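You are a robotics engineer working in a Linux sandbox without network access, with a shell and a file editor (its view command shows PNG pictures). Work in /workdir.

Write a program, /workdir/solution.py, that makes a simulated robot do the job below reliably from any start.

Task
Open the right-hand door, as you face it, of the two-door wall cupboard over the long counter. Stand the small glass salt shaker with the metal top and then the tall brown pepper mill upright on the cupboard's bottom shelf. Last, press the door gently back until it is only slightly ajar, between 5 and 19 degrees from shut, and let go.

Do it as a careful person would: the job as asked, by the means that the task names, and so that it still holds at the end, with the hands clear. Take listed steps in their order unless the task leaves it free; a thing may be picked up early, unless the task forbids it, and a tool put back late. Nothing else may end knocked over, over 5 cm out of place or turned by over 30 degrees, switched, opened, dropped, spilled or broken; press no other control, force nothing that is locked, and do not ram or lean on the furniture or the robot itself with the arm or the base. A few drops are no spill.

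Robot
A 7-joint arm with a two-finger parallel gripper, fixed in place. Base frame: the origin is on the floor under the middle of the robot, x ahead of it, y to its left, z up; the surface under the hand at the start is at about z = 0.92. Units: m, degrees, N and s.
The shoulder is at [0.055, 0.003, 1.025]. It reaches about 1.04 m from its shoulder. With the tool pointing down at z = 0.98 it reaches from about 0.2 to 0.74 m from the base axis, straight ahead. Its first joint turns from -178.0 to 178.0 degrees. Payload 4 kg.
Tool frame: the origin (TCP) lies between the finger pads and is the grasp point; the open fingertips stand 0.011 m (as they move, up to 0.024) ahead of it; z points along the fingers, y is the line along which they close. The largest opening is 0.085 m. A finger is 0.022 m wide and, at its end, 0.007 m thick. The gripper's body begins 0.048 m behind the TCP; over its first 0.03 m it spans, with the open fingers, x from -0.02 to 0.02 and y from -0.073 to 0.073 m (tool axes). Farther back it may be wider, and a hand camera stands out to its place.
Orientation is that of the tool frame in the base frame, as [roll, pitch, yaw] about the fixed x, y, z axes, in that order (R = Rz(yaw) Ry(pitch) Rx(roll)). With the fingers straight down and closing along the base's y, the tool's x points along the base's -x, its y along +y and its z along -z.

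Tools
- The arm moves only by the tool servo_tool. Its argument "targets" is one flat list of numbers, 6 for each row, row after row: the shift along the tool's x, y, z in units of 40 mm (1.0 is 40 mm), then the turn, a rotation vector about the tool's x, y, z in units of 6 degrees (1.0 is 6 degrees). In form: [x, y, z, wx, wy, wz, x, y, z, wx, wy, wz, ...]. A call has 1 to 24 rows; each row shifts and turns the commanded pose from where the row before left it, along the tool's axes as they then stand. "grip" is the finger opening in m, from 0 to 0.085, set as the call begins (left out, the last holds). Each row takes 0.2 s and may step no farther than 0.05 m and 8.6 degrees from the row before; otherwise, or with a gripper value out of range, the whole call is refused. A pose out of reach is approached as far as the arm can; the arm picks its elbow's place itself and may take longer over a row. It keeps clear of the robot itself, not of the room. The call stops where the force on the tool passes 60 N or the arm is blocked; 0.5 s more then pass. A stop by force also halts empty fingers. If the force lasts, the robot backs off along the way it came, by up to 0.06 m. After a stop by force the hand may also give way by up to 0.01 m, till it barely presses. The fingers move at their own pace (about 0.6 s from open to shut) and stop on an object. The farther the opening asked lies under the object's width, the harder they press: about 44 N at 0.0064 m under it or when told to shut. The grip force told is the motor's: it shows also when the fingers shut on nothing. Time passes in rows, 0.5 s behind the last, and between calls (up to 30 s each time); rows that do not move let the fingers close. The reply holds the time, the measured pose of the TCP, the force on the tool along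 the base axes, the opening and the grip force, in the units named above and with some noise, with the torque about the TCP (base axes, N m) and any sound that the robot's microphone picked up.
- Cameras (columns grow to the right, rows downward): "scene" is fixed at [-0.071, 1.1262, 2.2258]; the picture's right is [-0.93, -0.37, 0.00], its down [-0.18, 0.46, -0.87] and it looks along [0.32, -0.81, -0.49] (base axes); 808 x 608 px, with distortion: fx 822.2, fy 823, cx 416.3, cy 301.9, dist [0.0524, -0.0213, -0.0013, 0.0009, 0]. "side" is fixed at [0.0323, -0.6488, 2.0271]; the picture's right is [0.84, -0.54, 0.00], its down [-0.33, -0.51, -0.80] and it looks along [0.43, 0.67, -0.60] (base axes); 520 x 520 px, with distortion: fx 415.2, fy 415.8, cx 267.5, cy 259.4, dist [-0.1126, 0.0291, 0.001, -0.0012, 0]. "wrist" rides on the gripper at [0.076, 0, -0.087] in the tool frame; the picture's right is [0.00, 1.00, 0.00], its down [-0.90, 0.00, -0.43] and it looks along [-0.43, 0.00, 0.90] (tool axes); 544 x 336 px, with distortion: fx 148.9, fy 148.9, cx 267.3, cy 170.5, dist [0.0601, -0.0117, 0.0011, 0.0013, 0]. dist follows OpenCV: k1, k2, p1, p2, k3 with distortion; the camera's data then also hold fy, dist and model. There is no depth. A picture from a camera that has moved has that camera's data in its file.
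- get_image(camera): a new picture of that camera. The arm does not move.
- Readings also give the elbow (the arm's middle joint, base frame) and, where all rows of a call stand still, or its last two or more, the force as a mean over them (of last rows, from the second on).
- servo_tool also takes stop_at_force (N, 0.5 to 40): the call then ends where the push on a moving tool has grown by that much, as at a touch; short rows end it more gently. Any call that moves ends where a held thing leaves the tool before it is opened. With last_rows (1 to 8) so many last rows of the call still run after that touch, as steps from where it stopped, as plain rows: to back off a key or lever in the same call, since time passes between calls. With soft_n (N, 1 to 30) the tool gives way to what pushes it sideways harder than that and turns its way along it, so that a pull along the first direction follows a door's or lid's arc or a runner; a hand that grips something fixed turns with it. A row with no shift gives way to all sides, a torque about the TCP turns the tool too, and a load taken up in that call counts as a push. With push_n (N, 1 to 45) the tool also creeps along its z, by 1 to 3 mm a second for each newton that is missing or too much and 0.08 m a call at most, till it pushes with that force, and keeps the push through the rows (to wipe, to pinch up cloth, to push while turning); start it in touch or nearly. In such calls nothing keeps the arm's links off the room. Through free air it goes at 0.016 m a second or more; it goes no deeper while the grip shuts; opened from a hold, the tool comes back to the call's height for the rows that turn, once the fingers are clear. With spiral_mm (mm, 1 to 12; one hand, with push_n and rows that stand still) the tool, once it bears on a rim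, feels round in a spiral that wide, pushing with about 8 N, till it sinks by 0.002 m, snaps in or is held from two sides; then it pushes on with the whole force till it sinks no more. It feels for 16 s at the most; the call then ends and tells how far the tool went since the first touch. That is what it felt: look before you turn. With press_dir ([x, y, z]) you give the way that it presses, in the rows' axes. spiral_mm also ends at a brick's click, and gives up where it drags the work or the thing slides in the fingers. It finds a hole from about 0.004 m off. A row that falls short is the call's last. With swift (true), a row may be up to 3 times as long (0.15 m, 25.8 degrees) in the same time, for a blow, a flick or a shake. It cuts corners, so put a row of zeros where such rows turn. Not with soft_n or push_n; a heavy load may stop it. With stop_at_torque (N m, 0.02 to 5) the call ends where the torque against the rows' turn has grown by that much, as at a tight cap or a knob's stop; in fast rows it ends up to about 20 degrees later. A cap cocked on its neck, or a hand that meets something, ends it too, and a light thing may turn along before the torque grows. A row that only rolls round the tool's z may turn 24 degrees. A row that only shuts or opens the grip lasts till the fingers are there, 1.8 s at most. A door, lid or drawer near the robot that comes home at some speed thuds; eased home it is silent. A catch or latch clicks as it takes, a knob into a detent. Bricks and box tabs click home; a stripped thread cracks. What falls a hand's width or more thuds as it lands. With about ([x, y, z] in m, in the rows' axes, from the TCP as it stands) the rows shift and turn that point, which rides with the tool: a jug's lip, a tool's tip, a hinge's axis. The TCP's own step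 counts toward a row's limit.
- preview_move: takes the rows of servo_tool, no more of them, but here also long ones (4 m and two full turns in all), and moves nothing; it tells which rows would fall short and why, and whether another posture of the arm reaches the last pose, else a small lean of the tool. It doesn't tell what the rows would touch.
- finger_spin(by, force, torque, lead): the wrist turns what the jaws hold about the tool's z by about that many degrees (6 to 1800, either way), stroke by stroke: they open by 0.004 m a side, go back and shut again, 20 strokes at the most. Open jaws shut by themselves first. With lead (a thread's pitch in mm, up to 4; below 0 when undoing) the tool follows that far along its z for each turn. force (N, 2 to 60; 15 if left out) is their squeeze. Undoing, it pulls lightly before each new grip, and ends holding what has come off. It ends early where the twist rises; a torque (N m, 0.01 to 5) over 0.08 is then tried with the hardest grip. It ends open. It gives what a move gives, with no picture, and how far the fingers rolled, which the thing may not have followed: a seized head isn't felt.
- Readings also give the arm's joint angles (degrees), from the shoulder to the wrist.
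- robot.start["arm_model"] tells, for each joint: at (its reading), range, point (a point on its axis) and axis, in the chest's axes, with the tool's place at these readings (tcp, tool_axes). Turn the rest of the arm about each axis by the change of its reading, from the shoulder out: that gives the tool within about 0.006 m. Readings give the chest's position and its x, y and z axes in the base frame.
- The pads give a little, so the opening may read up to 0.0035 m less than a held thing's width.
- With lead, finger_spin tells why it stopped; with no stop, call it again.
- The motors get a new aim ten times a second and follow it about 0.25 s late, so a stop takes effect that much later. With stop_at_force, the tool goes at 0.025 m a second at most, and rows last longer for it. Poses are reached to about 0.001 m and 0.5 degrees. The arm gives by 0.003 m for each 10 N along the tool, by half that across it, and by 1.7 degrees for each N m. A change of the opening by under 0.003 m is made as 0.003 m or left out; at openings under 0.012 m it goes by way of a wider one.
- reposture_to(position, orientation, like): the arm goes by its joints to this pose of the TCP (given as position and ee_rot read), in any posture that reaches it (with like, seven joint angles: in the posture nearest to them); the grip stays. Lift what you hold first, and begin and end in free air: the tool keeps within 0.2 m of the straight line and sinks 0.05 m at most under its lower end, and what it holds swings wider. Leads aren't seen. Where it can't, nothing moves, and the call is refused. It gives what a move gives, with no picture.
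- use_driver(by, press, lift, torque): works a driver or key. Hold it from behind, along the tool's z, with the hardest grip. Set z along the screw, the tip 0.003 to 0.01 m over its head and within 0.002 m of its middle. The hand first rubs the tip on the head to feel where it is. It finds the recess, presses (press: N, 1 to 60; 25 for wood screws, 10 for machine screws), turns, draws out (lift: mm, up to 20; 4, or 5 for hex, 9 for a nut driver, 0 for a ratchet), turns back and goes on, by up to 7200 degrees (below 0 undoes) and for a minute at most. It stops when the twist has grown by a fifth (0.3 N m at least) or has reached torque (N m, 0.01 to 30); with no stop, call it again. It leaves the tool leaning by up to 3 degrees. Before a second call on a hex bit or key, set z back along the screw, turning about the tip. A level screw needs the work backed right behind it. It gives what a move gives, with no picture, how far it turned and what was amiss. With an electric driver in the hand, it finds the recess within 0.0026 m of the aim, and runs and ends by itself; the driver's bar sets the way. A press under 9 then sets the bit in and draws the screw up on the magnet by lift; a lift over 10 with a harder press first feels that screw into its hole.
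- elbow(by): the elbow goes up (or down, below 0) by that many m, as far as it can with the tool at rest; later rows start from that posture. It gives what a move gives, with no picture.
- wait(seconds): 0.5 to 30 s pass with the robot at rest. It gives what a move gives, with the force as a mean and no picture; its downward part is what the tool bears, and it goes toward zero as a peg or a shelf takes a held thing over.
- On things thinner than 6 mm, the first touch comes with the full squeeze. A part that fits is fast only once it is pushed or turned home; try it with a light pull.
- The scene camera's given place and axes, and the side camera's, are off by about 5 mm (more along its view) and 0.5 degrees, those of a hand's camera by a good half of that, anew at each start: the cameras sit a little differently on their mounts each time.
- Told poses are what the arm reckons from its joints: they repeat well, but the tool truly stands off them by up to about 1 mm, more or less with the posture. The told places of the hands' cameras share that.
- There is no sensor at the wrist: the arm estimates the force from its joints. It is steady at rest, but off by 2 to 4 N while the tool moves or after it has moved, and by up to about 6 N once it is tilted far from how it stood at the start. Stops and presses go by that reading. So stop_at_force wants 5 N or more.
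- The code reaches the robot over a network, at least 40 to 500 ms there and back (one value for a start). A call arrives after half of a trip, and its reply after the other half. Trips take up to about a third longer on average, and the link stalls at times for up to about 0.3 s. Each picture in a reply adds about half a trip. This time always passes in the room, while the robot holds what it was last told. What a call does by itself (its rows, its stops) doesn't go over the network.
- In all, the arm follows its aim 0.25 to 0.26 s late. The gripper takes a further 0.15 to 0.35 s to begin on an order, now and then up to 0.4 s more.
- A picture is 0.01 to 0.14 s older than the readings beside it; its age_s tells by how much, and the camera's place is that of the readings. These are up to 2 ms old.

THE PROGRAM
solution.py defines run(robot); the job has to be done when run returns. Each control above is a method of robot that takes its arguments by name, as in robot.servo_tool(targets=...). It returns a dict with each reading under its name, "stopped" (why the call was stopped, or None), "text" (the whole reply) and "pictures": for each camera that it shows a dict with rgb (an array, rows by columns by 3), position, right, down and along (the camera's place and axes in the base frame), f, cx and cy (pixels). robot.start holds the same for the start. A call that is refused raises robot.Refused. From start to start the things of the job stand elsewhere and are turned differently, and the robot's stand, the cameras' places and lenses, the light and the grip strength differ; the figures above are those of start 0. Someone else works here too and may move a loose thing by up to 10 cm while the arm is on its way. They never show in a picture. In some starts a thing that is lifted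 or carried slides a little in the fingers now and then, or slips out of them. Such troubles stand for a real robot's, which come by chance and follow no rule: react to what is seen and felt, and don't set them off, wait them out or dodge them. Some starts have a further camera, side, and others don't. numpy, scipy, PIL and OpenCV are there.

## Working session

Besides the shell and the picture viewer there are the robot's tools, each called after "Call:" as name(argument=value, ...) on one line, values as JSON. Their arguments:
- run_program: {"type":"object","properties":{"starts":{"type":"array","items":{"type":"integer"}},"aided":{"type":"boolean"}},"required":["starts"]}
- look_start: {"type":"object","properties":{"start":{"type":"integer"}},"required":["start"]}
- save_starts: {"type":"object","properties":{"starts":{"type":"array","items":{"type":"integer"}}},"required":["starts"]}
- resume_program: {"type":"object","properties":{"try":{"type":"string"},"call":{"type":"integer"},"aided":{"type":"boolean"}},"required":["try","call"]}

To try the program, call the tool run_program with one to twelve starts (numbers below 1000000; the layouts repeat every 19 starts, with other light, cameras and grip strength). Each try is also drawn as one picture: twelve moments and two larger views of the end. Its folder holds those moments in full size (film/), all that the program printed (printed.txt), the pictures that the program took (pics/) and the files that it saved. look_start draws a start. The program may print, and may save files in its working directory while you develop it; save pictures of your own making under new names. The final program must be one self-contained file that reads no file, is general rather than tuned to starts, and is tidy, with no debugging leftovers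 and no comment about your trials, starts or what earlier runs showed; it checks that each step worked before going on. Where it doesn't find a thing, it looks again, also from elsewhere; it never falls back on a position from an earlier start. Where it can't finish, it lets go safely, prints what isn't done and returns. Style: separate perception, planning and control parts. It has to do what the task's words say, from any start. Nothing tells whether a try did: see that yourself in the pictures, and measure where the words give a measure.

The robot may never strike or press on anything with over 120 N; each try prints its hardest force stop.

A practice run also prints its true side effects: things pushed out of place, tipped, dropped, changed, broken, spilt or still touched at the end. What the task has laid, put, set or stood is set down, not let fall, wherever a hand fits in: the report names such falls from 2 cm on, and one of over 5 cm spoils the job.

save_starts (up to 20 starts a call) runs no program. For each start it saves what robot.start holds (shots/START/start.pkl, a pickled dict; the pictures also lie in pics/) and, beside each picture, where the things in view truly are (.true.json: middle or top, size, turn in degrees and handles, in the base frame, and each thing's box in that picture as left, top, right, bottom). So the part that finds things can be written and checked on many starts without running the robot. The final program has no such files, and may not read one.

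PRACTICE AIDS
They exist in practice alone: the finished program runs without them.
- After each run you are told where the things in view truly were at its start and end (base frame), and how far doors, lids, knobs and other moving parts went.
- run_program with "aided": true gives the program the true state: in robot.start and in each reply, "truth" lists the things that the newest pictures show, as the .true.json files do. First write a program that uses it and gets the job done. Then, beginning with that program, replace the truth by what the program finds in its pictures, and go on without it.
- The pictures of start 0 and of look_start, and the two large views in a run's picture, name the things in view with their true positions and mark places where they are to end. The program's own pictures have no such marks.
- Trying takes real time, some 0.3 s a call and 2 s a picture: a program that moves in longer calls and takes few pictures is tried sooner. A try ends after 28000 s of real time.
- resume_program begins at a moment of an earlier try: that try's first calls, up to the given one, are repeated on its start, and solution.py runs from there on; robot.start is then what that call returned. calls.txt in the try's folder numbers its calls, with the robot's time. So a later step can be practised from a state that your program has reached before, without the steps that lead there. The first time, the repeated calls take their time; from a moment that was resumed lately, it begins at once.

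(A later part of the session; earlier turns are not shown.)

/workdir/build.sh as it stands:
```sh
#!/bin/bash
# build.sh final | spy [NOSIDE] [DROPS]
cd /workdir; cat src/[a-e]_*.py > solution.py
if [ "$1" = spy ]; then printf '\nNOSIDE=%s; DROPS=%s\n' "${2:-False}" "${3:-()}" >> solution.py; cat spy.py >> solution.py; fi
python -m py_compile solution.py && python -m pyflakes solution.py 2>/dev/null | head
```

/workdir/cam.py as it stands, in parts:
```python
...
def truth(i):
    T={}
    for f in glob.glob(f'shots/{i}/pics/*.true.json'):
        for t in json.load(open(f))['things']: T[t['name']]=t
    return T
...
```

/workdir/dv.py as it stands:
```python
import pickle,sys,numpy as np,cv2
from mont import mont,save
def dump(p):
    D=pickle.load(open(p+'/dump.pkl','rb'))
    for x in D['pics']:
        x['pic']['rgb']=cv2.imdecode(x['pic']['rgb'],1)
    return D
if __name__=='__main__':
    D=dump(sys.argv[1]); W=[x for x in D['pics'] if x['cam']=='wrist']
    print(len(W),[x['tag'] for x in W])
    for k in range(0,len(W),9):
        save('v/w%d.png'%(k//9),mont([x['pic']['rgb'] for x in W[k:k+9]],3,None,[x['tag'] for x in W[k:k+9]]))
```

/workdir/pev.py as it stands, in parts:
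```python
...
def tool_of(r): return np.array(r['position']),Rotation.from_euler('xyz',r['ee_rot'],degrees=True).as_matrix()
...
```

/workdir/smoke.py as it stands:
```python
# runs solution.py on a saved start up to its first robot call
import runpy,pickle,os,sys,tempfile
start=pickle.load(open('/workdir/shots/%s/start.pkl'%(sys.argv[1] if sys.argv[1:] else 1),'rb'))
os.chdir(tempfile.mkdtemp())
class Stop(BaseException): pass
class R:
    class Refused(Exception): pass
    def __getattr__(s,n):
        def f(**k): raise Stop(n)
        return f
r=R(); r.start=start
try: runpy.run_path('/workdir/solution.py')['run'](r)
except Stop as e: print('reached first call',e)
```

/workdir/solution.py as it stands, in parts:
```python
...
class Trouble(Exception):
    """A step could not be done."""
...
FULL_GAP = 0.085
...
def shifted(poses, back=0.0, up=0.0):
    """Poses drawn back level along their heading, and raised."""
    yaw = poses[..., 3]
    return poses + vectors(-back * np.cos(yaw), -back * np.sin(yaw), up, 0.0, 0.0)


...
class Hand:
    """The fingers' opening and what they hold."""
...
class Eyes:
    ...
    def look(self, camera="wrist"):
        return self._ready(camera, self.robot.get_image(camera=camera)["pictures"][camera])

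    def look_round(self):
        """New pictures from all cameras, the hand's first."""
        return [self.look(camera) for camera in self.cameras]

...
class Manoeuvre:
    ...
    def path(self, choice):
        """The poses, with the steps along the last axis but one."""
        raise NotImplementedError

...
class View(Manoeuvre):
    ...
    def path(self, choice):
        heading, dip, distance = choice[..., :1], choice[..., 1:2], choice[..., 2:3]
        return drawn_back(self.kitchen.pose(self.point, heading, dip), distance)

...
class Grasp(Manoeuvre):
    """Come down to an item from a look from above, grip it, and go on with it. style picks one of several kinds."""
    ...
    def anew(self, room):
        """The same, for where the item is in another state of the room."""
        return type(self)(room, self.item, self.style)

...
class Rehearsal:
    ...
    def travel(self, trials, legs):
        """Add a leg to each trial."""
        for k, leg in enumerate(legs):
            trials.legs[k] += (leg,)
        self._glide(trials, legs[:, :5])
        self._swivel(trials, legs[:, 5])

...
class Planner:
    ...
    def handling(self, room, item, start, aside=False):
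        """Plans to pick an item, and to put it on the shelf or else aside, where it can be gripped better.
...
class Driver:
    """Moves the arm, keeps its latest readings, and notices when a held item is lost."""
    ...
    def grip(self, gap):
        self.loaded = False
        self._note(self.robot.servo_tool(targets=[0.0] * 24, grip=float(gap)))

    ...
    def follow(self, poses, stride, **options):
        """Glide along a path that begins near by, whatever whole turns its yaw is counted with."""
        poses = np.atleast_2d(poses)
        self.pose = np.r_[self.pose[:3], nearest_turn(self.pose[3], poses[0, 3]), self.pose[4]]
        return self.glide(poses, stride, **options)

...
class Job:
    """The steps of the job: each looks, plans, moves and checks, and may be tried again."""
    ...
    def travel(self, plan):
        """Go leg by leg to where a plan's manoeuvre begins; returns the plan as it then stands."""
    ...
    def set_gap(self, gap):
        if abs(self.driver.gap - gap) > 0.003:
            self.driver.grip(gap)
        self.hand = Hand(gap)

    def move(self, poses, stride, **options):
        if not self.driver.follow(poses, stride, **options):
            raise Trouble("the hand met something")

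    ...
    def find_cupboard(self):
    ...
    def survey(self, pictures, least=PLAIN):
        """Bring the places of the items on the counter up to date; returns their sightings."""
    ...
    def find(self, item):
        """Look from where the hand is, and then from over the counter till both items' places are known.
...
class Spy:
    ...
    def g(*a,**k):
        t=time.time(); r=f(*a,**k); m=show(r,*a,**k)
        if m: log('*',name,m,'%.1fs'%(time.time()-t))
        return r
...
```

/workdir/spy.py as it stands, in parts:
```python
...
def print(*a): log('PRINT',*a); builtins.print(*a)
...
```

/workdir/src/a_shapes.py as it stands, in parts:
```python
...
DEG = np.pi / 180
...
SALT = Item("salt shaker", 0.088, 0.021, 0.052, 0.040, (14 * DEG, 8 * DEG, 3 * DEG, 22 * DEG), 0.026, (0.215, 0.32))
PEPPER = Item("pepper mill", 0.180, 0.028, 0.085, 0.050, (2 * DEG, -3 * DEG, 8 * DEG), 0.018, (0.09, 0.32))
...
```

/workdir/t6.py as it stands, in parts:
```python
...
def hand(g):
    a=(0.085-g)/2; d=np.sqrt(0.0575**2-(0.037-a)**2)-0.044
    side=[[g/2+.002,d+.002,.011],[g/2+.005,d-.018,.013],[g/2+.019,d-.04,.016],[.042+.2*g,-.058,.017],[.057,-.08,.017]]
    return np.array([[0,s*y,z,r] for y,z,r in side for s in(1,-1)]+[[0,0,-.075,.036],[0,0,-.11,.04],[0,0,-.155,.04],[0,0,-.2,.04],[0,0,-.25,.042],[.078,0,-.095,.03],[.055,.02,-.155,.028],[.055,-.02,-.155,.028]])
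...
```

View /workdir/runs/022_start123/film.png

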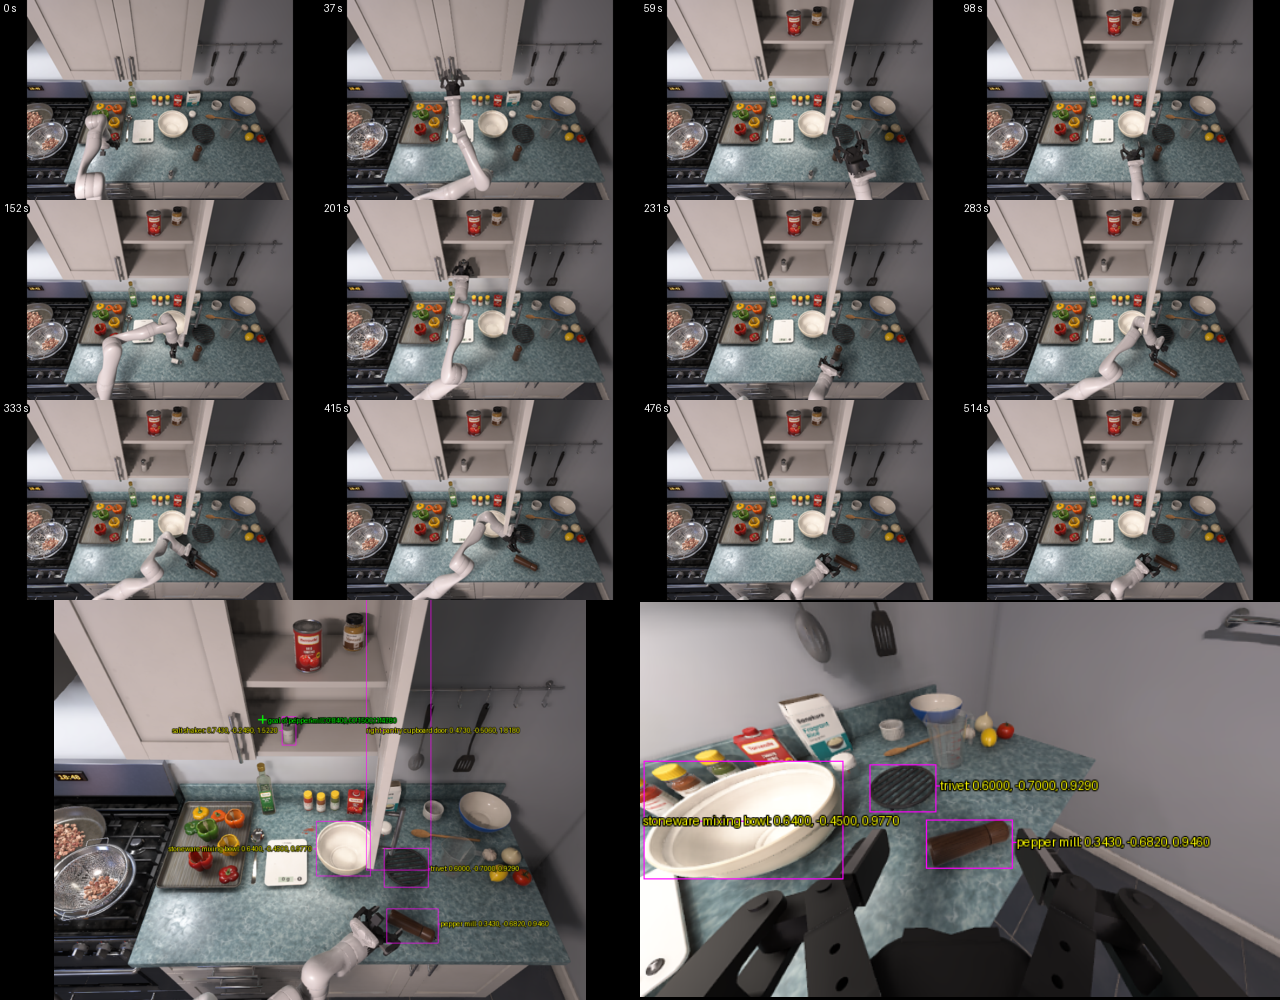

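```bash
cd /workdir && grep -vE 'pic (scene|side)' runs/022_start126/log.txt | sed -n '/handling/,$p' | cut -c1-200 | head -48
```

```text
* handling style 0.052 Pick c3.8 L5 E0 [0.034 0.073 0.108 0.675 0.   ] | Place c9.6 L2 E0 [0.061 0.215 0.306 0.   ] 32.3s
  25 servo t80 travel r6  [0.2006, -0.0015, 1.6088] F [4.0, 1.0, 1.6] g 0.0852 0.0 [  46  -61   25  104  120  -31 -115]  
  26 servo t84 travel r18  [0.1743, 0.3805, 1.2556] F [-0.5, -0.4, 1.7] g 0.0852 0.2 [  45   -8  -10   85  157  -76 -140]  
  27 servo t87 travel r12  [0.0739, 0.586, 0.9922] F [1.3, 0.2, 3.0] g 0.0852 0.0 [  58   28  -23   95  149  -37 -107]  
  28 servo t90 travel r10  [0.0525, 0.6139, 0.8967] F [1.9, 1.8, 3.0] g 0.0852 0.1 [  74   42  -38  116  123   48 -131]  
  29 servo t93 travel r13  [0.2246, 0.4683, 1.1602] F [1.5, -1.2, 0.7] g 0.0852 0.1 [  79   25  -31   79   61   97 -109]  
  30 pic wrist stow/take
* locate sup1.15 close0.66 salt [0.343 0.477 0.964] up true None 2.6s
* locate sup1.34 close0.89 pepp [0.521 0.247 1.01 ] up true None 4.8s
  33 servo t98 travel r1  [0.2364, 0.4739, 1.1599] F [0.6, -0.9, 0.5] g 0.0852 0.0 [  79   26  -31   77   62   97 -108]  
  34 servo t101 grip_item r13  [0.2821, 0.4742, 0.9801] F [1.7, -0.1, 0.7] g 0.0852 0.1 [  90   54  -15  101   86  101 -155]  
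  35 pic wrist stow/take/grip_item
* again m0.67 salt [0.342 0.475 0.964] up true None 0.2s
* again m0.65 salt [0.343 0.476 0.964] up true None 0.1s
  36 servo t105 grip_item r9 {'stop_at_force': 10} [0.3434, 0.4752, 0.9718] F [1.0, -2.5, 1.8] g 0.0852 0.2 [  85   54  -12  102   92   96 -156]  
  37 servo t107 grip_item r4 {'grip': 0.0} [0.3432, 0.4756, 0.9719] F [0.3, -1.6, 0.7] g 0.0372 38.2 [  85   54  -12  102   92   96 -155]  
  38 servo t111 lift r15  [0.4169, 0.4758, 1.1822] F [3.7, -1.3, -0.8] g 0.0324 38.8 [  76   32  -12   95   96   87 -126]  
  39 servo t116 travel r20  [0.4895, 0.3215, 1.4853] F [4.3, -0.6, -0.2] g 0.0324 39.0 [ 57  -3  -6  83  79  52 -76]  
  40 servo t118 travel r10  [0.6478, 0.2776, 1.5571] F [1.6, -1.7, -0.7] g 0.0324 39.2 [ 36   8   5  58  28  30 -25]  
  41 pic wrist stow/put/put
* held drop 0.0584 m0.09 was 0.0520 true None 0.1s
  42 servo t125 put r21 {'stop_at_force': 10} [0.776, 0.3197, 1.5517] F [-1.2, 1.1, 2.6] g 0.0324 38.5 [ 28  33   0  20  15  42 -12]  
  43 wait t126 put r0 {'seconds': 0.5} [0.7761, 0.3197, 1.5517] F [-1.1, 1.0, 2.4] g 0.0324 38.7 [ 28  33   0  20  15  42 -12]  
  44 servo t132 put r24 {'stop_at_force': 6} [0.7757, 0.3192, 1.532] F [2.3, -0.4, 1.3] g 0.0324 38.5 [ 28  29   1  31  16  34 -15] stopped in row 24: the force on the tool changed by as much as was a
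  45 servo t134 set_gap r4 {'grip': 0.06} [0.7762, 0.3193, 1.5321] F [3.0, -0.1, 1.3] g 0.0604 0.1 [ 28  29   1  30  16  35 -15]  
  46 servo t139 put r19  [0.6487, 0.2777, 1.56] F [3.0, -0.4, 0.9] g 0.0604 0.0 [ 35   8   5  56  25  31 -23]  thud, thud
  47 pic wrist stow/put/put/check_shelf
* standing m0.07 salt [0.753 0.331 1.522] up true None 0.1s
* plan View c0.4 L1 E0 [0.048 0.036 0.214] 1.4s
* review n1 0.4 -> None 0.0s
* review n250 0.4 -> View c0.4 L1 E0 [0.063 0.029 0.213] 0.1s
  48 servo t141 travel r4  [0.5672, 0.306, 1.5342] F [3.8, -1.3, 1.6] g 0.0604 0.0 [ 68   7  16  65  71  52 -65]  
  49 pic wrist stow/put/put/check_shelf
* standing m0.00 salt [0.747 0.274 1.522] up true None 0.1s
PRINT Trouble: the salt shaker isn't seen standing on the shelf.
  50 servo t143 set_gap r4 {'grip': 0.085} [0.5668, 0.3057, 1.5336] F [3.0, -1.2, 1.5] g 0.0852 0.0 [ 68   7  16  65  71  52 -65]  
  51 pic wrist stow/take/find
* locate salt shaker NONE None 12.0s
* locate sup0.99 close0.00 pepp [0.506 0.249 1.01 ] up true None 2.6s
* plan View c0.8 L1 E0 [0.062 0.964 0.335] 1.7s
  54 servo t158 travel r14  [0.3272, 0.3052, 1.1953] F [0.0, -1.6, 0.9] g 0.0852 0.1 [ 75  -1   2  90  33  79 -72]  
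  55 pic wrist stow/take/find
* locate salt shaker NONE None 24.3s
* locate sup1.38 close0.82 pepp [0.517 0.25  1.01 ] up true None 2.2s
* plan View c0.2 L1 E0 [0.119 0.997 0.33 ] 0.7s
  58 servo t171 travel r3  [0.2605, 0.2817, 1.1979] F [1.9, -0.6, 2.0] g 0.0852 0.0 [ 84  -7   1  94  32  85 -76]  
  59 pic wrist stow/take/find
* locate salt shaker NONE None 13.3s
```

View /workdir/runs/022_start126/film.png

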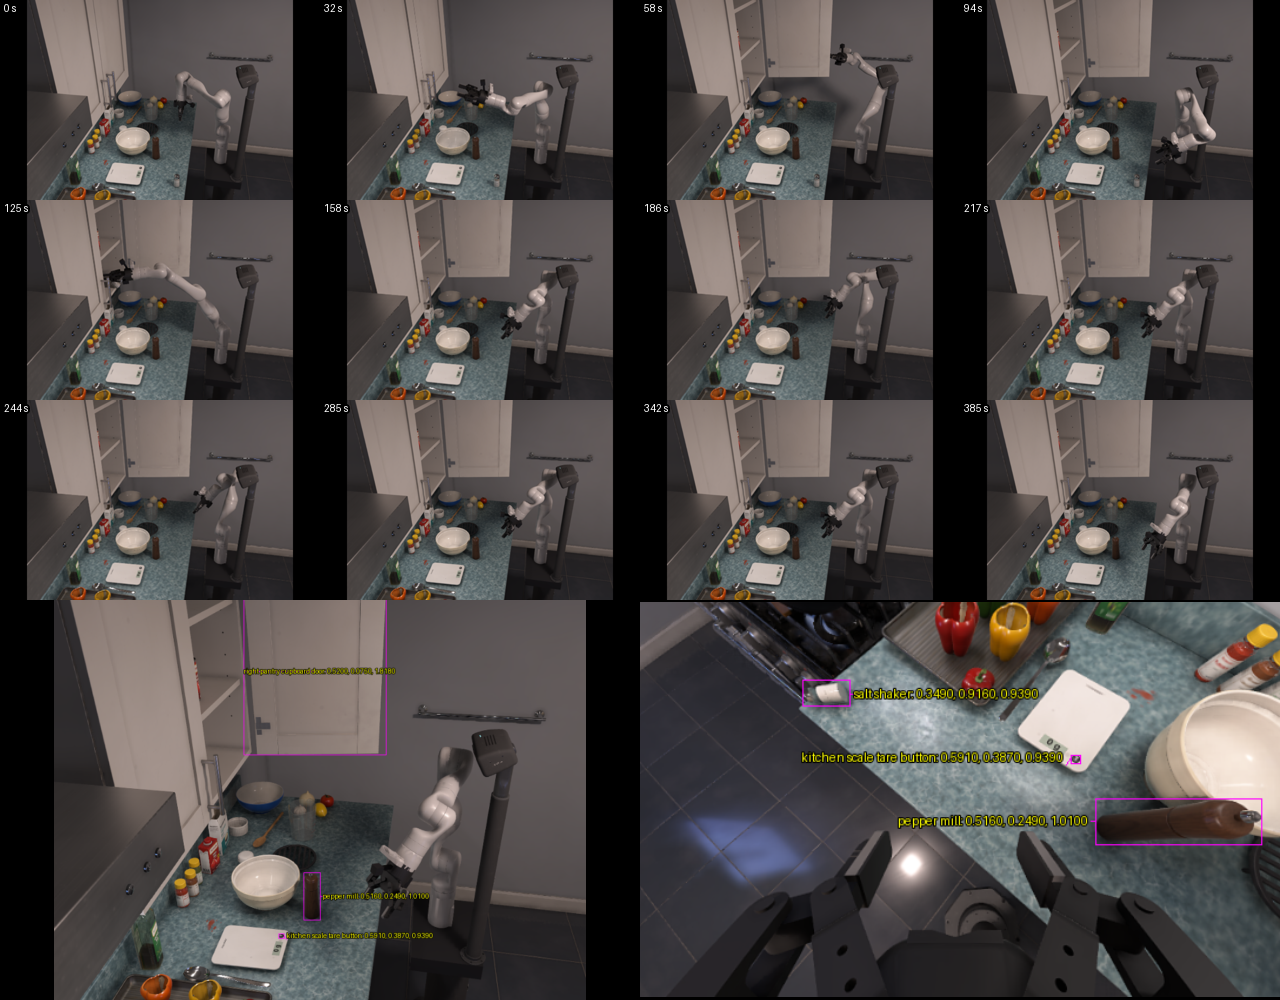

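```bash
cd /workdir && cat > s7.py <<'EOF'
from pev import *
D=dump(sys.argv[1]); ims=[]
for c in map(int,sys.argv[2:]):
    b=[x for x in D['pics'] if x['call']==c][0]; im=b['pic']['rgb']
    if b['cam']=='wrist': im=im[40:300,130:400]
    ims.append(cv2.resize((255*(im/255.)**0.75).astype(np.uint8),(int(560*im.shape[1]/im.shape[0]),560),interpolation=cv2.INTER_CUBIC))
cv2.imwrite('v/x.png',np.hstack(ims)[...,::-1])
EOF
python s7.py runs/022_start126 35 41 47; grep -h '^\* held' runs/01[1-9]*/log.txt runs/02*/log.txt | awk '{print $5, $4, $7}' | sort | awk '{printf "%s(%s/%s) ", $1,$2,$3}' | cut -c1-1500
```

```text
m0.07(0.1568/0.0850) m0.09(0.0514/0.0520) m0.09(0.0584/0.0520) m0.10(0.0470/0.0520) m0.10(0.0639/0.0520) m0.12(0.0454/0.0520) m0.12(0.0480/0.0520) m0.12(0.0828/0.0850) m0.12(0.1005/0.0850) m0.13(0.0473/0.0520) m0.13(0.0478/0.0520) m0.13(0.0489/0.0520) m0.13(0.0509/0.0520) m0.13(0.0809/0.0520) m0.14(0.0459/0.0520) m0.14(0.0472/0.0520) m0.14(0.0488/0.0520) m0.14(0.0555/0.0520) m0.14(0.1086/0.0850) m0.15(0.0496/0.0520) m0.15(0.0536/0.0520) m0.15(0.0823/0.0850) m0.15(0.0846/0.0850) m0.15(0.0864/0.0850) m0.15(0.0901/0.0850) m0.16(0.0449/0.0520) m0.16(0.0474/0.0520) m0.16(0.0476/0.0520) m0.16(0.0537/0.0520) m0.16(0.0859/0.0850) m0.16(0.0971/0.0850) m0.17(0.0459/0.0520) m0.17(0.0466/0.0520) m0.17(0.0479/0.0520) m0.17(0.0483/0.0520) m0.17(0.0509/0.0520) m0.17(0.0511/0.0520) m0.17(0.0531/0.0520) m0.17(0.0847/0.0850) m0.18(0.0460/0.0520) m0.18(0.0523/0.0520) m0.18(0.0524/0.0520) m0.18(0.0525/0.0520) m0.18(0.0532/0.0520) m0.18(0.0534/0.0520) m0.18(0.0846/0.0850) m0.18(0.0867/0.0850) m0.18(0.1403/0.0850) m0.19(0.0472/0.0520) m0.19(0.0486/0.0520) m0.19(0.0518/0.0520) m0.19(0.0534/0.0520) m0.19(0.0620/0.0520) m0.19(0.0752/0.0520) m0.19(0.0841/0.0850) m0.19(0.0984/0.0850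) m0.19(0.1229/0.0850) m0.20(0.0509/0.0520) m0.20(0.0514/0.0520) m0.20(0.0523/0.0520) m0.20(0.0564/0.0520) m0.20(0.0568/0.0520) m0.20(0.0575/0.0520) m0.20(0.0818/0.0850) m0.20(0.0826/0.0850) m0.20(0.0832/0.0850) m0.20(0.0834/0.0850) m0.20(0.0852/0.0850) m0.21(0.0511/0.0520) m0.21(0.0528/0.0520) m0.21(0.0829/0.0850) m0.22(0.0
```

View /workdir/v/x.png

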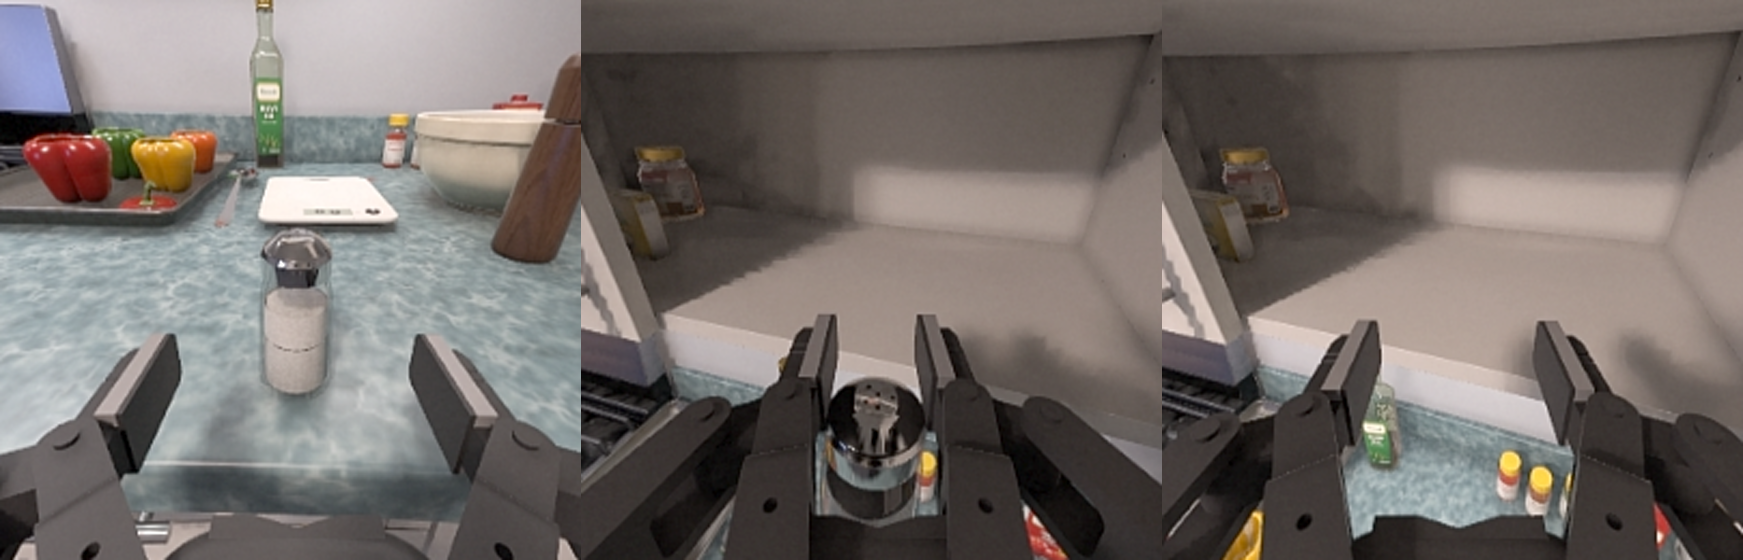

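```bash
cd /workdir && cat > s8.py <<'EOF'
from pev import *
rows=[]
for d in sorted(glob.glob('runs/0[12]*')):
    try: D=dump(d)
    except Exception: continue
    for b in D['pics']:
        if b['cam']=='wrist' and b['tag'].endswith('put') and b.get('hand') and b['hand'][0]:
            name,dip,drop=b['hand']; T=b['truth'].get(name); tcp,tool=tool_of(b['reading']); it=SALT if name==SALT.name else PEPPER
            g0=[o['finger_gap'] for n,kw,o,t in D['log'][:b['call']] if kw.get('grip')==0.0][-1]; g=b['reading']['finger_gap']
            s=''; odd=abs(g-g0)>.0006
            if T and name in b['seen']:
                up=np.cos(dip)*tool[:,0]-np.sin(dip)*tool[:,2]; fw=np.cross(up,tool[:,1]); e=np.array(T['centre'])-tcp
                s='down %5.1f fwd %5.1f tilt %s'%(1000*(it.height/2-drop-e@up),1000*e@fw,T.get('tilt')); odd|=abs(it.height/2-drop-e@up)>.006 or abs(e@fw)>.006 or (T.get('tilt') or 0)>8
            rows.append((d,b['call']))
            if odd: print(d[5:],b['call'],name[:4],'dip %.0f gap %.1f -> %.1f'%(dip/DEG,g0*1000,g*1000),s)
print(len(rows))
EOF
python s8.py; grep -vE 'pic (scene|side)|review' runs/022_start131/log.txt | sed -n '/slipped/,$p' | cut -c1-170 | head -42
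```

```text
010_start53 71 salt dip 8 gap 38.0 -> 38.0 down  -3.1 fwd   7.9 tilt 1
010_start53 100 pepp dip 2 gap 48.4 -> 47.2 down  10.0 fwd  -2.1 tilt 0
011_start54 43 salt dip 35 gap 38.1 -> 38.1 down  -0.3 fwd   6.0 tilt 0
011_start54 96 pepp dip -3 gap 48.3 -> 48.3 down  -0.2 fwd  -7.4 tilt 0
011_start56 61 pepp dip -3 gap 48.3 -> 47.7 down   4.5 fwd  -2.3 tilt 0
011_start57 59 pepp dip -3 gap 48.0 -> 48.0 down  -0.2 fwd -10.0 tilt 0
011_start58 38 salt dip 8 gap 37.5 -> 37.5 down   1.1 fwd   6.2 tilt 0
011_start59 37 salt dip 8 gap 37.7 -> 37.7 down  -0.1 fwd   9.4 tilt 0
011_start59 62 pepp dip -3 gap 50.0 -> 49.1 down  63.0 fwd -21.3 tilt 3
012_start63 59 pepp dip -3 gap 48.0 -> 47.6 down   6.2 fwd  -4.1 tilt 0
013_start70 176 salt dip 8 gap 37.3 -> 36.3 down   4.8 fwd  -1.1 tilt 1
013_start72 58 salt dip 8 gap 37.7 -> 37.7 down   0.3 fwd  10.1 tilt 2
014_start66 99 salt dip 3 gap 39.4 -> 39.4 down   1.6 fwd   9.7 tilt 172
014_start70 55 salt dip 3 gap 37.5 -> 37.5 down   1.7 fwd   8.2 tilt 2
014_start71 100 salt dip 14 gap 37.5 -> 37.5 down   1.6 fwd   8.4 tilt 1
014_start74 95 salt dip 8 gap 37.2 -> 36.8 down   5.3 fwd  10.6 tilt 2
014_start74 144 pepp dip -3 gap 48.0 -> 44.8 down  38.3 fwd  -1.8 tilt 1
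014_start75 59 salt dip 3 gap 38.4 -> 38.4 down  -5.2 fwd   8.9 tilt 2
015_start66 87 salt dip 3 gap 37.7 -> 37.7 down   0.5 fwd   9.2 tilt 0
015_start69 63 salt dip 3 gap 37.1 -> 37.1 down  -0.5 fwd   8.3 tilt 1
015_start78 54 salt dip 3 gap 38.1 -> 38.1 down  -2.3 fwd   8.1 tilt 1
015_start80 69 salt dip 8 gap 37.6 -> 37.6 down  -2.6 fwd   9.1 tilt 0
015_start80 139 pepp dip -3 gap 48.0 -> 46.9 down  13.0 fwd   6.1 tilt 0
015_start82 57 salt dip 3 gap 37.1 -> 37.1 down  -0.2 fwd   8.3 tilt 3
016_start71 67 salt dip 14 gap 37.5 -> 37.5 down  -0.3 fwd   9.1 tilt 2
016_start76 70 salt dip -12 gap 36.8 -> 36.0 down   4.7 fwd  10.0 tilt 3
016_start77 101 salt dip 3 gap 37.6 -> 37.6 down  -1.4 fwd   9.3 tilt 3
016_start83 53 salt dip 14 gap 37.8 -> 37.8 down   1.1 fwd   8.2 tilt 2
016_start84 107 salt dip 14 gap 37.7 -> 37.7 down   1.6 fwd   9.5 tilt 1
016_start85 76 salt dip 3 gap 37.2 -> 37.2 down  -0.7 fwd   9.2 tilt 2
016_start85 100 pepp dip -3 gap 48.0 -> 48.0 down   0.1 fwd -14.0 tilt 0
017_start86 36 salt dip 14 gap 37.7 -> 36.7 
017_start89 37 salt dip 14 gap 36.8 -> 36.0 
017_start89 63 pepp dip -3 gap 48.1 -> 46.7 
017_start90 69 pepp dip -3 gap 48.0 -> 46.1 
017_start92 152 pepp dip 2 gap 48.4 -> 46.8 
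018_start92 63 pepp dip 2 gap 48.4 -> 47.6 down   7.1 fwd   6.6 tilt 0
019_start100 73 salt dip 8 gap 39.1 -> 39.1 down -17.2 fwd   8.8 tilt 2
019_start100 135 salt dip 8 gap 37.2 -> 37.2 down   2.2 fwd   7.9 tilt 0
019_start94 59 salt dip -12 gap 37.7 -> 37.7 down   1.2 fwd   6.4 tilt 0
019_start95 55 salt dip 3 gap 37.2 -> 37.2 down  -2.4 fwd   9.4 tilt 1
019_start96 55 salt dip 3 gap 37.7 -> 37.7 down  -1.0 fwd   8.0 tilt 1
019_start96 96 pepp dip -12 gap 47.6 -> 46.8 down  11.1 fwd   5.8 tilt 2
019_start97 51 salt dip 3 gap 38.0 -> 38.0 down  -1.5 fwd   8.0 tilt 1
019_start97 91 pepp dip -22 gap 48.3 -> 47.1 down   7.6 fwd   3.0 tilt 1
019_start99 55 salt dip 8 gap 38.0 -> 38.0 down  -0.4 fwd   8.9 tilt 0
021_start116 35 salt dip 8 gap 37.2 -> 32.8 
022_start123 57 salt dip -12 gap 36.9 -> 35.9 
022_start124 61 pepp dip 2 gap 48.3 -> 46.7 
022_start126 41 salt dip 3 gap 37.2 -> 32.4 
022_start131 36 salt dip 14 gap 37.2 -> 36.4 
128
PRINT Trouble: the item slipped out of the fingers.
  59 servo t162 set_gap r4 {'grip': 0.085} [0.3498, -0.2865, 1.3306] F [2.7, -0.8, 3.7] g 0.0848 0.0 [ 26 -54  64 120 119 -27 -74]  
  60 wait t165 note_loss r0 {'seconds': 2.0} [0.3498, -0.2865, 1.3306] F [2.6, -0.8, 3.7] g 0.0848 0.1 [ 26 -54  64 120 119 -27 -74]  
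  61 pic wrist stow/take/find
* locate sup0.28 close0.00 pepp [ 0.403 -0.29   1.01 ] up true None 14.9s
* handling style -0.052 Pick c0.8 L1 E0 [ 0.223 -0.086  0.144  0.334  0.   ] | Place c4.9 L1 E0 [0.1   0.211 0.041 0.   ] 15.2s
  64 servo t183 travel r7  [0.2614, -0.322, 1.1592] F [-0.3, -1.1, 2.8] g 0.0848 0.0 [ 25 -47  91 106 154 -64 -86]  
  65 pic wrist stow/take
* locate sup0.46 close0.54 pepp [ 0.417 -0.28   1.01 ] up true None 12.8s
  68 servo t196 travel r1  [0.2777, -0.3109, 1.1611] F [0.6, -0.7, 2.0] g 0.0848 0.0 [ 25 -46  89 108 153 -62 -87]  
  69 servo t199 grip_item r13  [0.3577, -0.2935, 1.0062] F [1.0, -1.6, 2.7] g 0.0848 0.0 [ 42 -84 105 124 152 -32 -54]  
  70 pic wrist stow/take/grip_item
* again m0.32 pepp [ 0.421 -0.276  1.01 ] up true None 0.1s
  71 servo t205 retrace r24  [0.2756, -0.3112, 1.1599] F [0.8, -0.3, 2.7] g 0.0848 0.1 [ 25 -44  91 108 151 -63 -84]  
PRINT Trouble: the pepper mill is no longer in front of the hand.
  72 pic wrist stow/take/find
* locate sup0.48 close0.54 pepp [ 0.418 -0.279  1.01 ] up true None 11.6s
* handling style -0.052 Pick c0.6 L1 E0 [ 0.27  -0.101  0.132  0.434  0.   ] | Place c4.6 L1 E0 [0.101 0.214 0.062 0.   ] 9.0s
  75 servo t222 travel r2  [0.2915, -0.3147, 1.1606] F [2.1, 0.1, 2.6] g 0.0848 0.0 [ 30 -40  93 103 153 -66 -87]  
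  76 pic wrist stow/take
* locate sup0.46 close0.49 pepp [ 0.418 -0.274  1.01 ] up true None 13.2s
  79 servo t236 grip_item r13  [0.3585, -0.2906, 1.0059] F [2.1, -2.1, 4.1] g 0.0848 0.0 [ 44 -83 106 122 153 -35 -56]  
  80 pic wrist stow/take/grip_item
* again m0.33 pepp [ 0.42  -0.276  1.01 ] up true None 0.0s
  81 servo t242 retrace r24  [0.2905, -0.3096, 1.159] F [2.1, 0.3, 3.2] g 0.0848 0.1 [ 29 -39  93 104 152 -67 -86]  
PRINT Trouble: the pepper mill is no longer in front of the hand.
  82 pic wrist stow/take/find
* locate sup0.42 close0.40 pepp [ 0.445 -0.261  1.01 ] up true None 14.0s
* handling style 0.035 Pick c3.0 L1 E0 [ 0.355 -0.128  0.133  0.478  0.   ] | Place c7.3 L1 E0 [0.1   0.22  0.081 0.   ] 7.1s
  85 servo t258 travel r1  [0.3199, -0.3078, 1.1604] F [-0.7, 0.1, 2.7] g 0.0848 0.0 [ 38 -39  96  99 155 -69 -89]  
  86 pic wrist stow/take
* locate sup0.45 close0.47 pepp [ 0.425 -0.272  1.01 ] up true None 8.9s
  89 servo t270 travel r1  [0.2999, -0.318, 1.1596] F [1.3, -2.1, 4.3] g 0.0848 0.0 [ 36 -40  96  98 156 -71 -88]  
  90 servo t273 grip_item r13  [0.3676, -0.2926, 1.0113] F [1.2, -0.3, 4.0] g 0.0848 0.0 [ 48 -76 106 118 154 -41 -61]  
  91 pic wrist stow/take/grip_item
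* again m0.34 pepp [ 0.43  -0.272  1.01 ] up true None 0.1s
  92 servo t279 retrace r24  [0.3001, -0.3174, 1.1601] F [0.8, -2.0, 2.0] g 0.0848 0.0 [ 36 -39  96  98 155 -71 -88]  
PRINT Trouble: the pepper mill is no longer in front of the hand.
  93 pic wrist stow/take/find
* locate sup0.47 close0.49 pepp [ 0.421 -0.272  1.01 ] up true None 11.9s
* handling style -0.052 Pick c0.6 L1 E0 [ 0.29  -0.104  0.134  0.467  0.   ] | Place c4.7 L1 E0 [0.1   0.215 0.064 0.   ] 8.7s
  96 servo t296 travel r1  [0.2932, -0.3104, 1.1602] F [1.3, -1.3, 2.1] g 0.0848 0.1 [ 30 -39  93 102 154 -68 -88]  
```

```bash
cd /workdir && python s7.py runs/022_start131 65 70 91 && cp v/x.png v/y.png && python s7.py runs/021_start116 35 && cp v/x.png v/a.png && python s7.py runs/011_start59 62 && cp v/x.png v/b.png && python s7.py runs/014_start74 144 && python - <<'EOF'
import cv2,numpy as np
cv2.imwrite('v/x.png',cv2.resize(np.vstack([cv2.imread('v/y.png'),np.hstack([cv2.imread('v/%s.png'%n) for n in 'abx'])]),None,fx=.8,fy=.8,interpolation=cv2.INTER_AREA))
EOF
grep -A8 '^  35 pic' runs/021_start116/log.txt | cut -c1-170
```

```text
  35 pic wrist stow/put/put
* held drop 0.0809 m0.13 was 0.0520 true None 0.0s
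* review n1 3.0 -> None 0.0s
* review n250 3.0 -> None 0.1s
* plan Place c4.5 L1 E0 [0.061 0.283 0.23  0.041] 1.4s
  36 servo t91 travel r3  [0.6442, 0.1558, 1.5857] F [1.3, -0.1, -1.4] g 0.0328 43.0 [47  4 36 53 -4 39  0]  
  37 servo t97 put r21 {'stop_at_force': 10} [0.7761, 0.1861, 1.5727] F [-0.2, -0.8, -1.5] g 0.0328 43.0 [ 25  27  32  24 -26  47   5]  
  38 wait t98 put r0 {'seconds': 0.5} [0.7761, 0.1863, 1.5726] F [-0.5, -0.8, -1.4] g 0.0328 42.5 [ 25  27  32  24 -26  47   5]  
  39 servo t102 put r24 {'stop_at_force': 6} [0.7756, 0.1863, 1.5657] F [-1.9, -0.9, 0.2] g 0.0328 43.1 [ 27  26  35  28 -28  44   7] stopped in row 13: the force on the 
```

View /workdir/v/x.png

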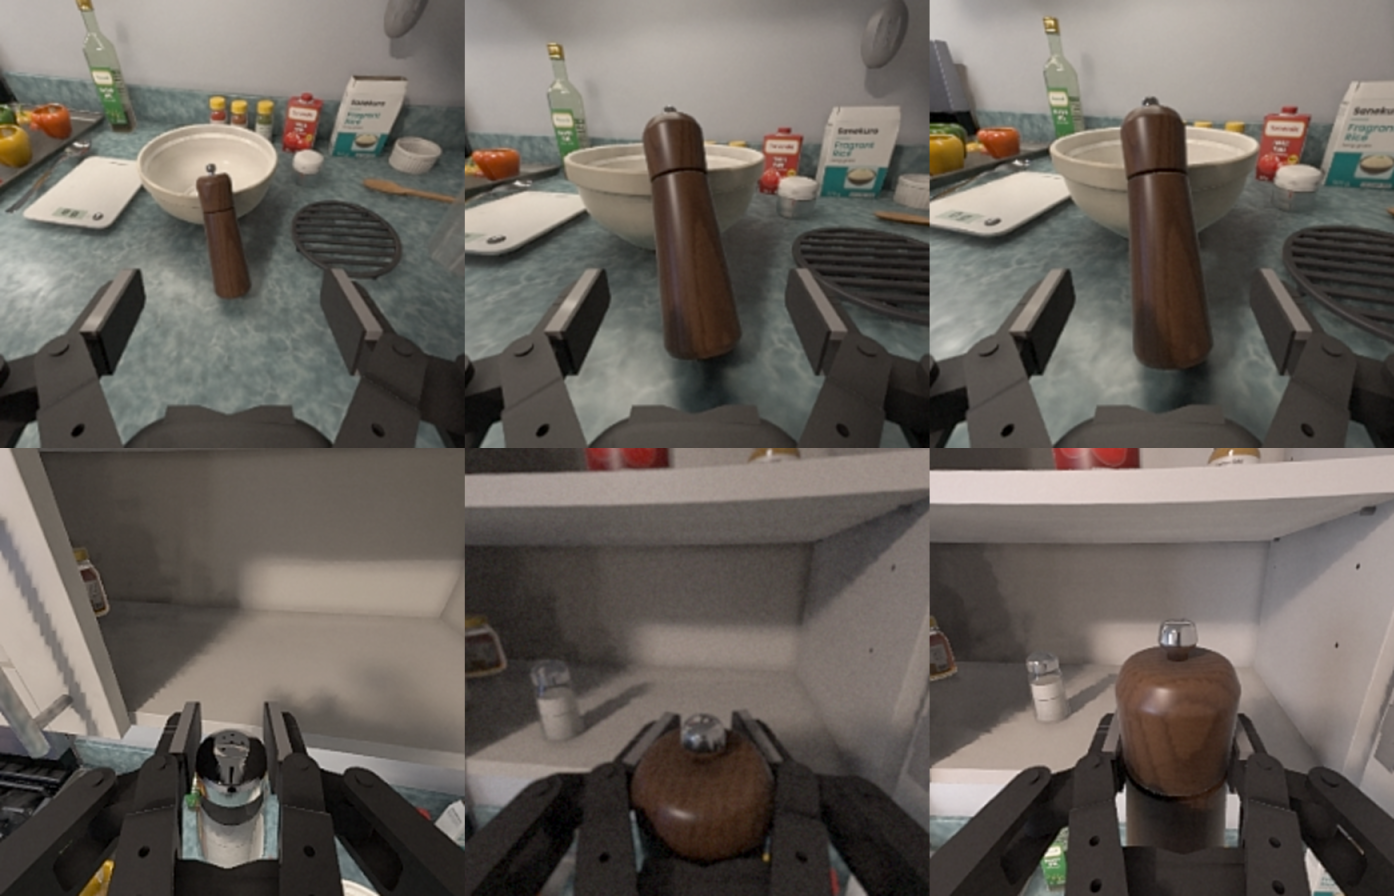

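```bash
cd /workdir && cat > offs.py <<'EOF'

# ---- practice: offset grips, to get pictures of items held in odd ways
_grip=Job.grip_item
RNG=None
def put(j,plan):
    "hold up, look, set down again where it was; repeated with other offsets"
    raise Trouble('not used')
def trial(j,item):
    rng=np.random.default_rng(int(SPY.start['joint angles'][0]*10+9999)+(item is SALT))
    j.set_gap(FULL_GAP); j.find(item)
    plan,onward=j.planner.handling(j.room,item,j.here); plan=j.travel(plan)
    j.survey(j.eyes.look_round()); plan=j.travel(replace(plan,manoeuvre=plan.manoeuvre.anew(j.room))); path=plan.path; g=plan.manoeuvre
    j.move(path[:Grasp.NEAR+1],Driver.STEADY); base=path[Grasp.GRIP]
    for k in range(7):
        up=rng.choice([0,1,1])*rng.uniform(-.008,item.height-g.hand.drop-(.008 if item is SALT else .025)); deep=rng.choice([0,1,1])*rng.uniform(-.01,.036 if item is SALT else .03); tilt=rng.choice([0,0,1])*rng.uniform(-8,20)*DEG
        p=shifted(base,-deep,up)+[0,0,0,0,tilt]
        if not j.driver.follow(p,Driver.SLOW): break
        j.driver.grip(0.0); j.hand=g.hand
        if j.driver.follow(shifted(p,0,0.05)+[0,0,0,0,-tilt-rng.uniform(0,10)*DEG],Driver.STEADY): look_put(j)
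        j.driver.follow(shifted(p,0,0.001),Driver.SLOW); j.hand=Hand(0.01); j.set_gap(FULL_GAP)
        t=SPY.truth[item.name]
        if t.get('tilt',0)>20: break
        base=base.copy(); base[:2]=t['centre'][:2]
    j.driver.follow(base,Driver.SLOW); j.driver.follow(path[:Grasp.NEAR+1][::-1],Driver.STEADY)
def put(j): j.eyes.look()
look_put=put
def do(j):
    j.find_cupboard()
    for item in (SALT,PEPPER):
        try: trial(j,item)
        except Trouble as e: print(e); j.hand=Hand(0.01)
Job.do=do
EOF
./build.sh spy; cat offs.py >> solution.py; python smoke.py
```

```text
reached first call servo_tool
```

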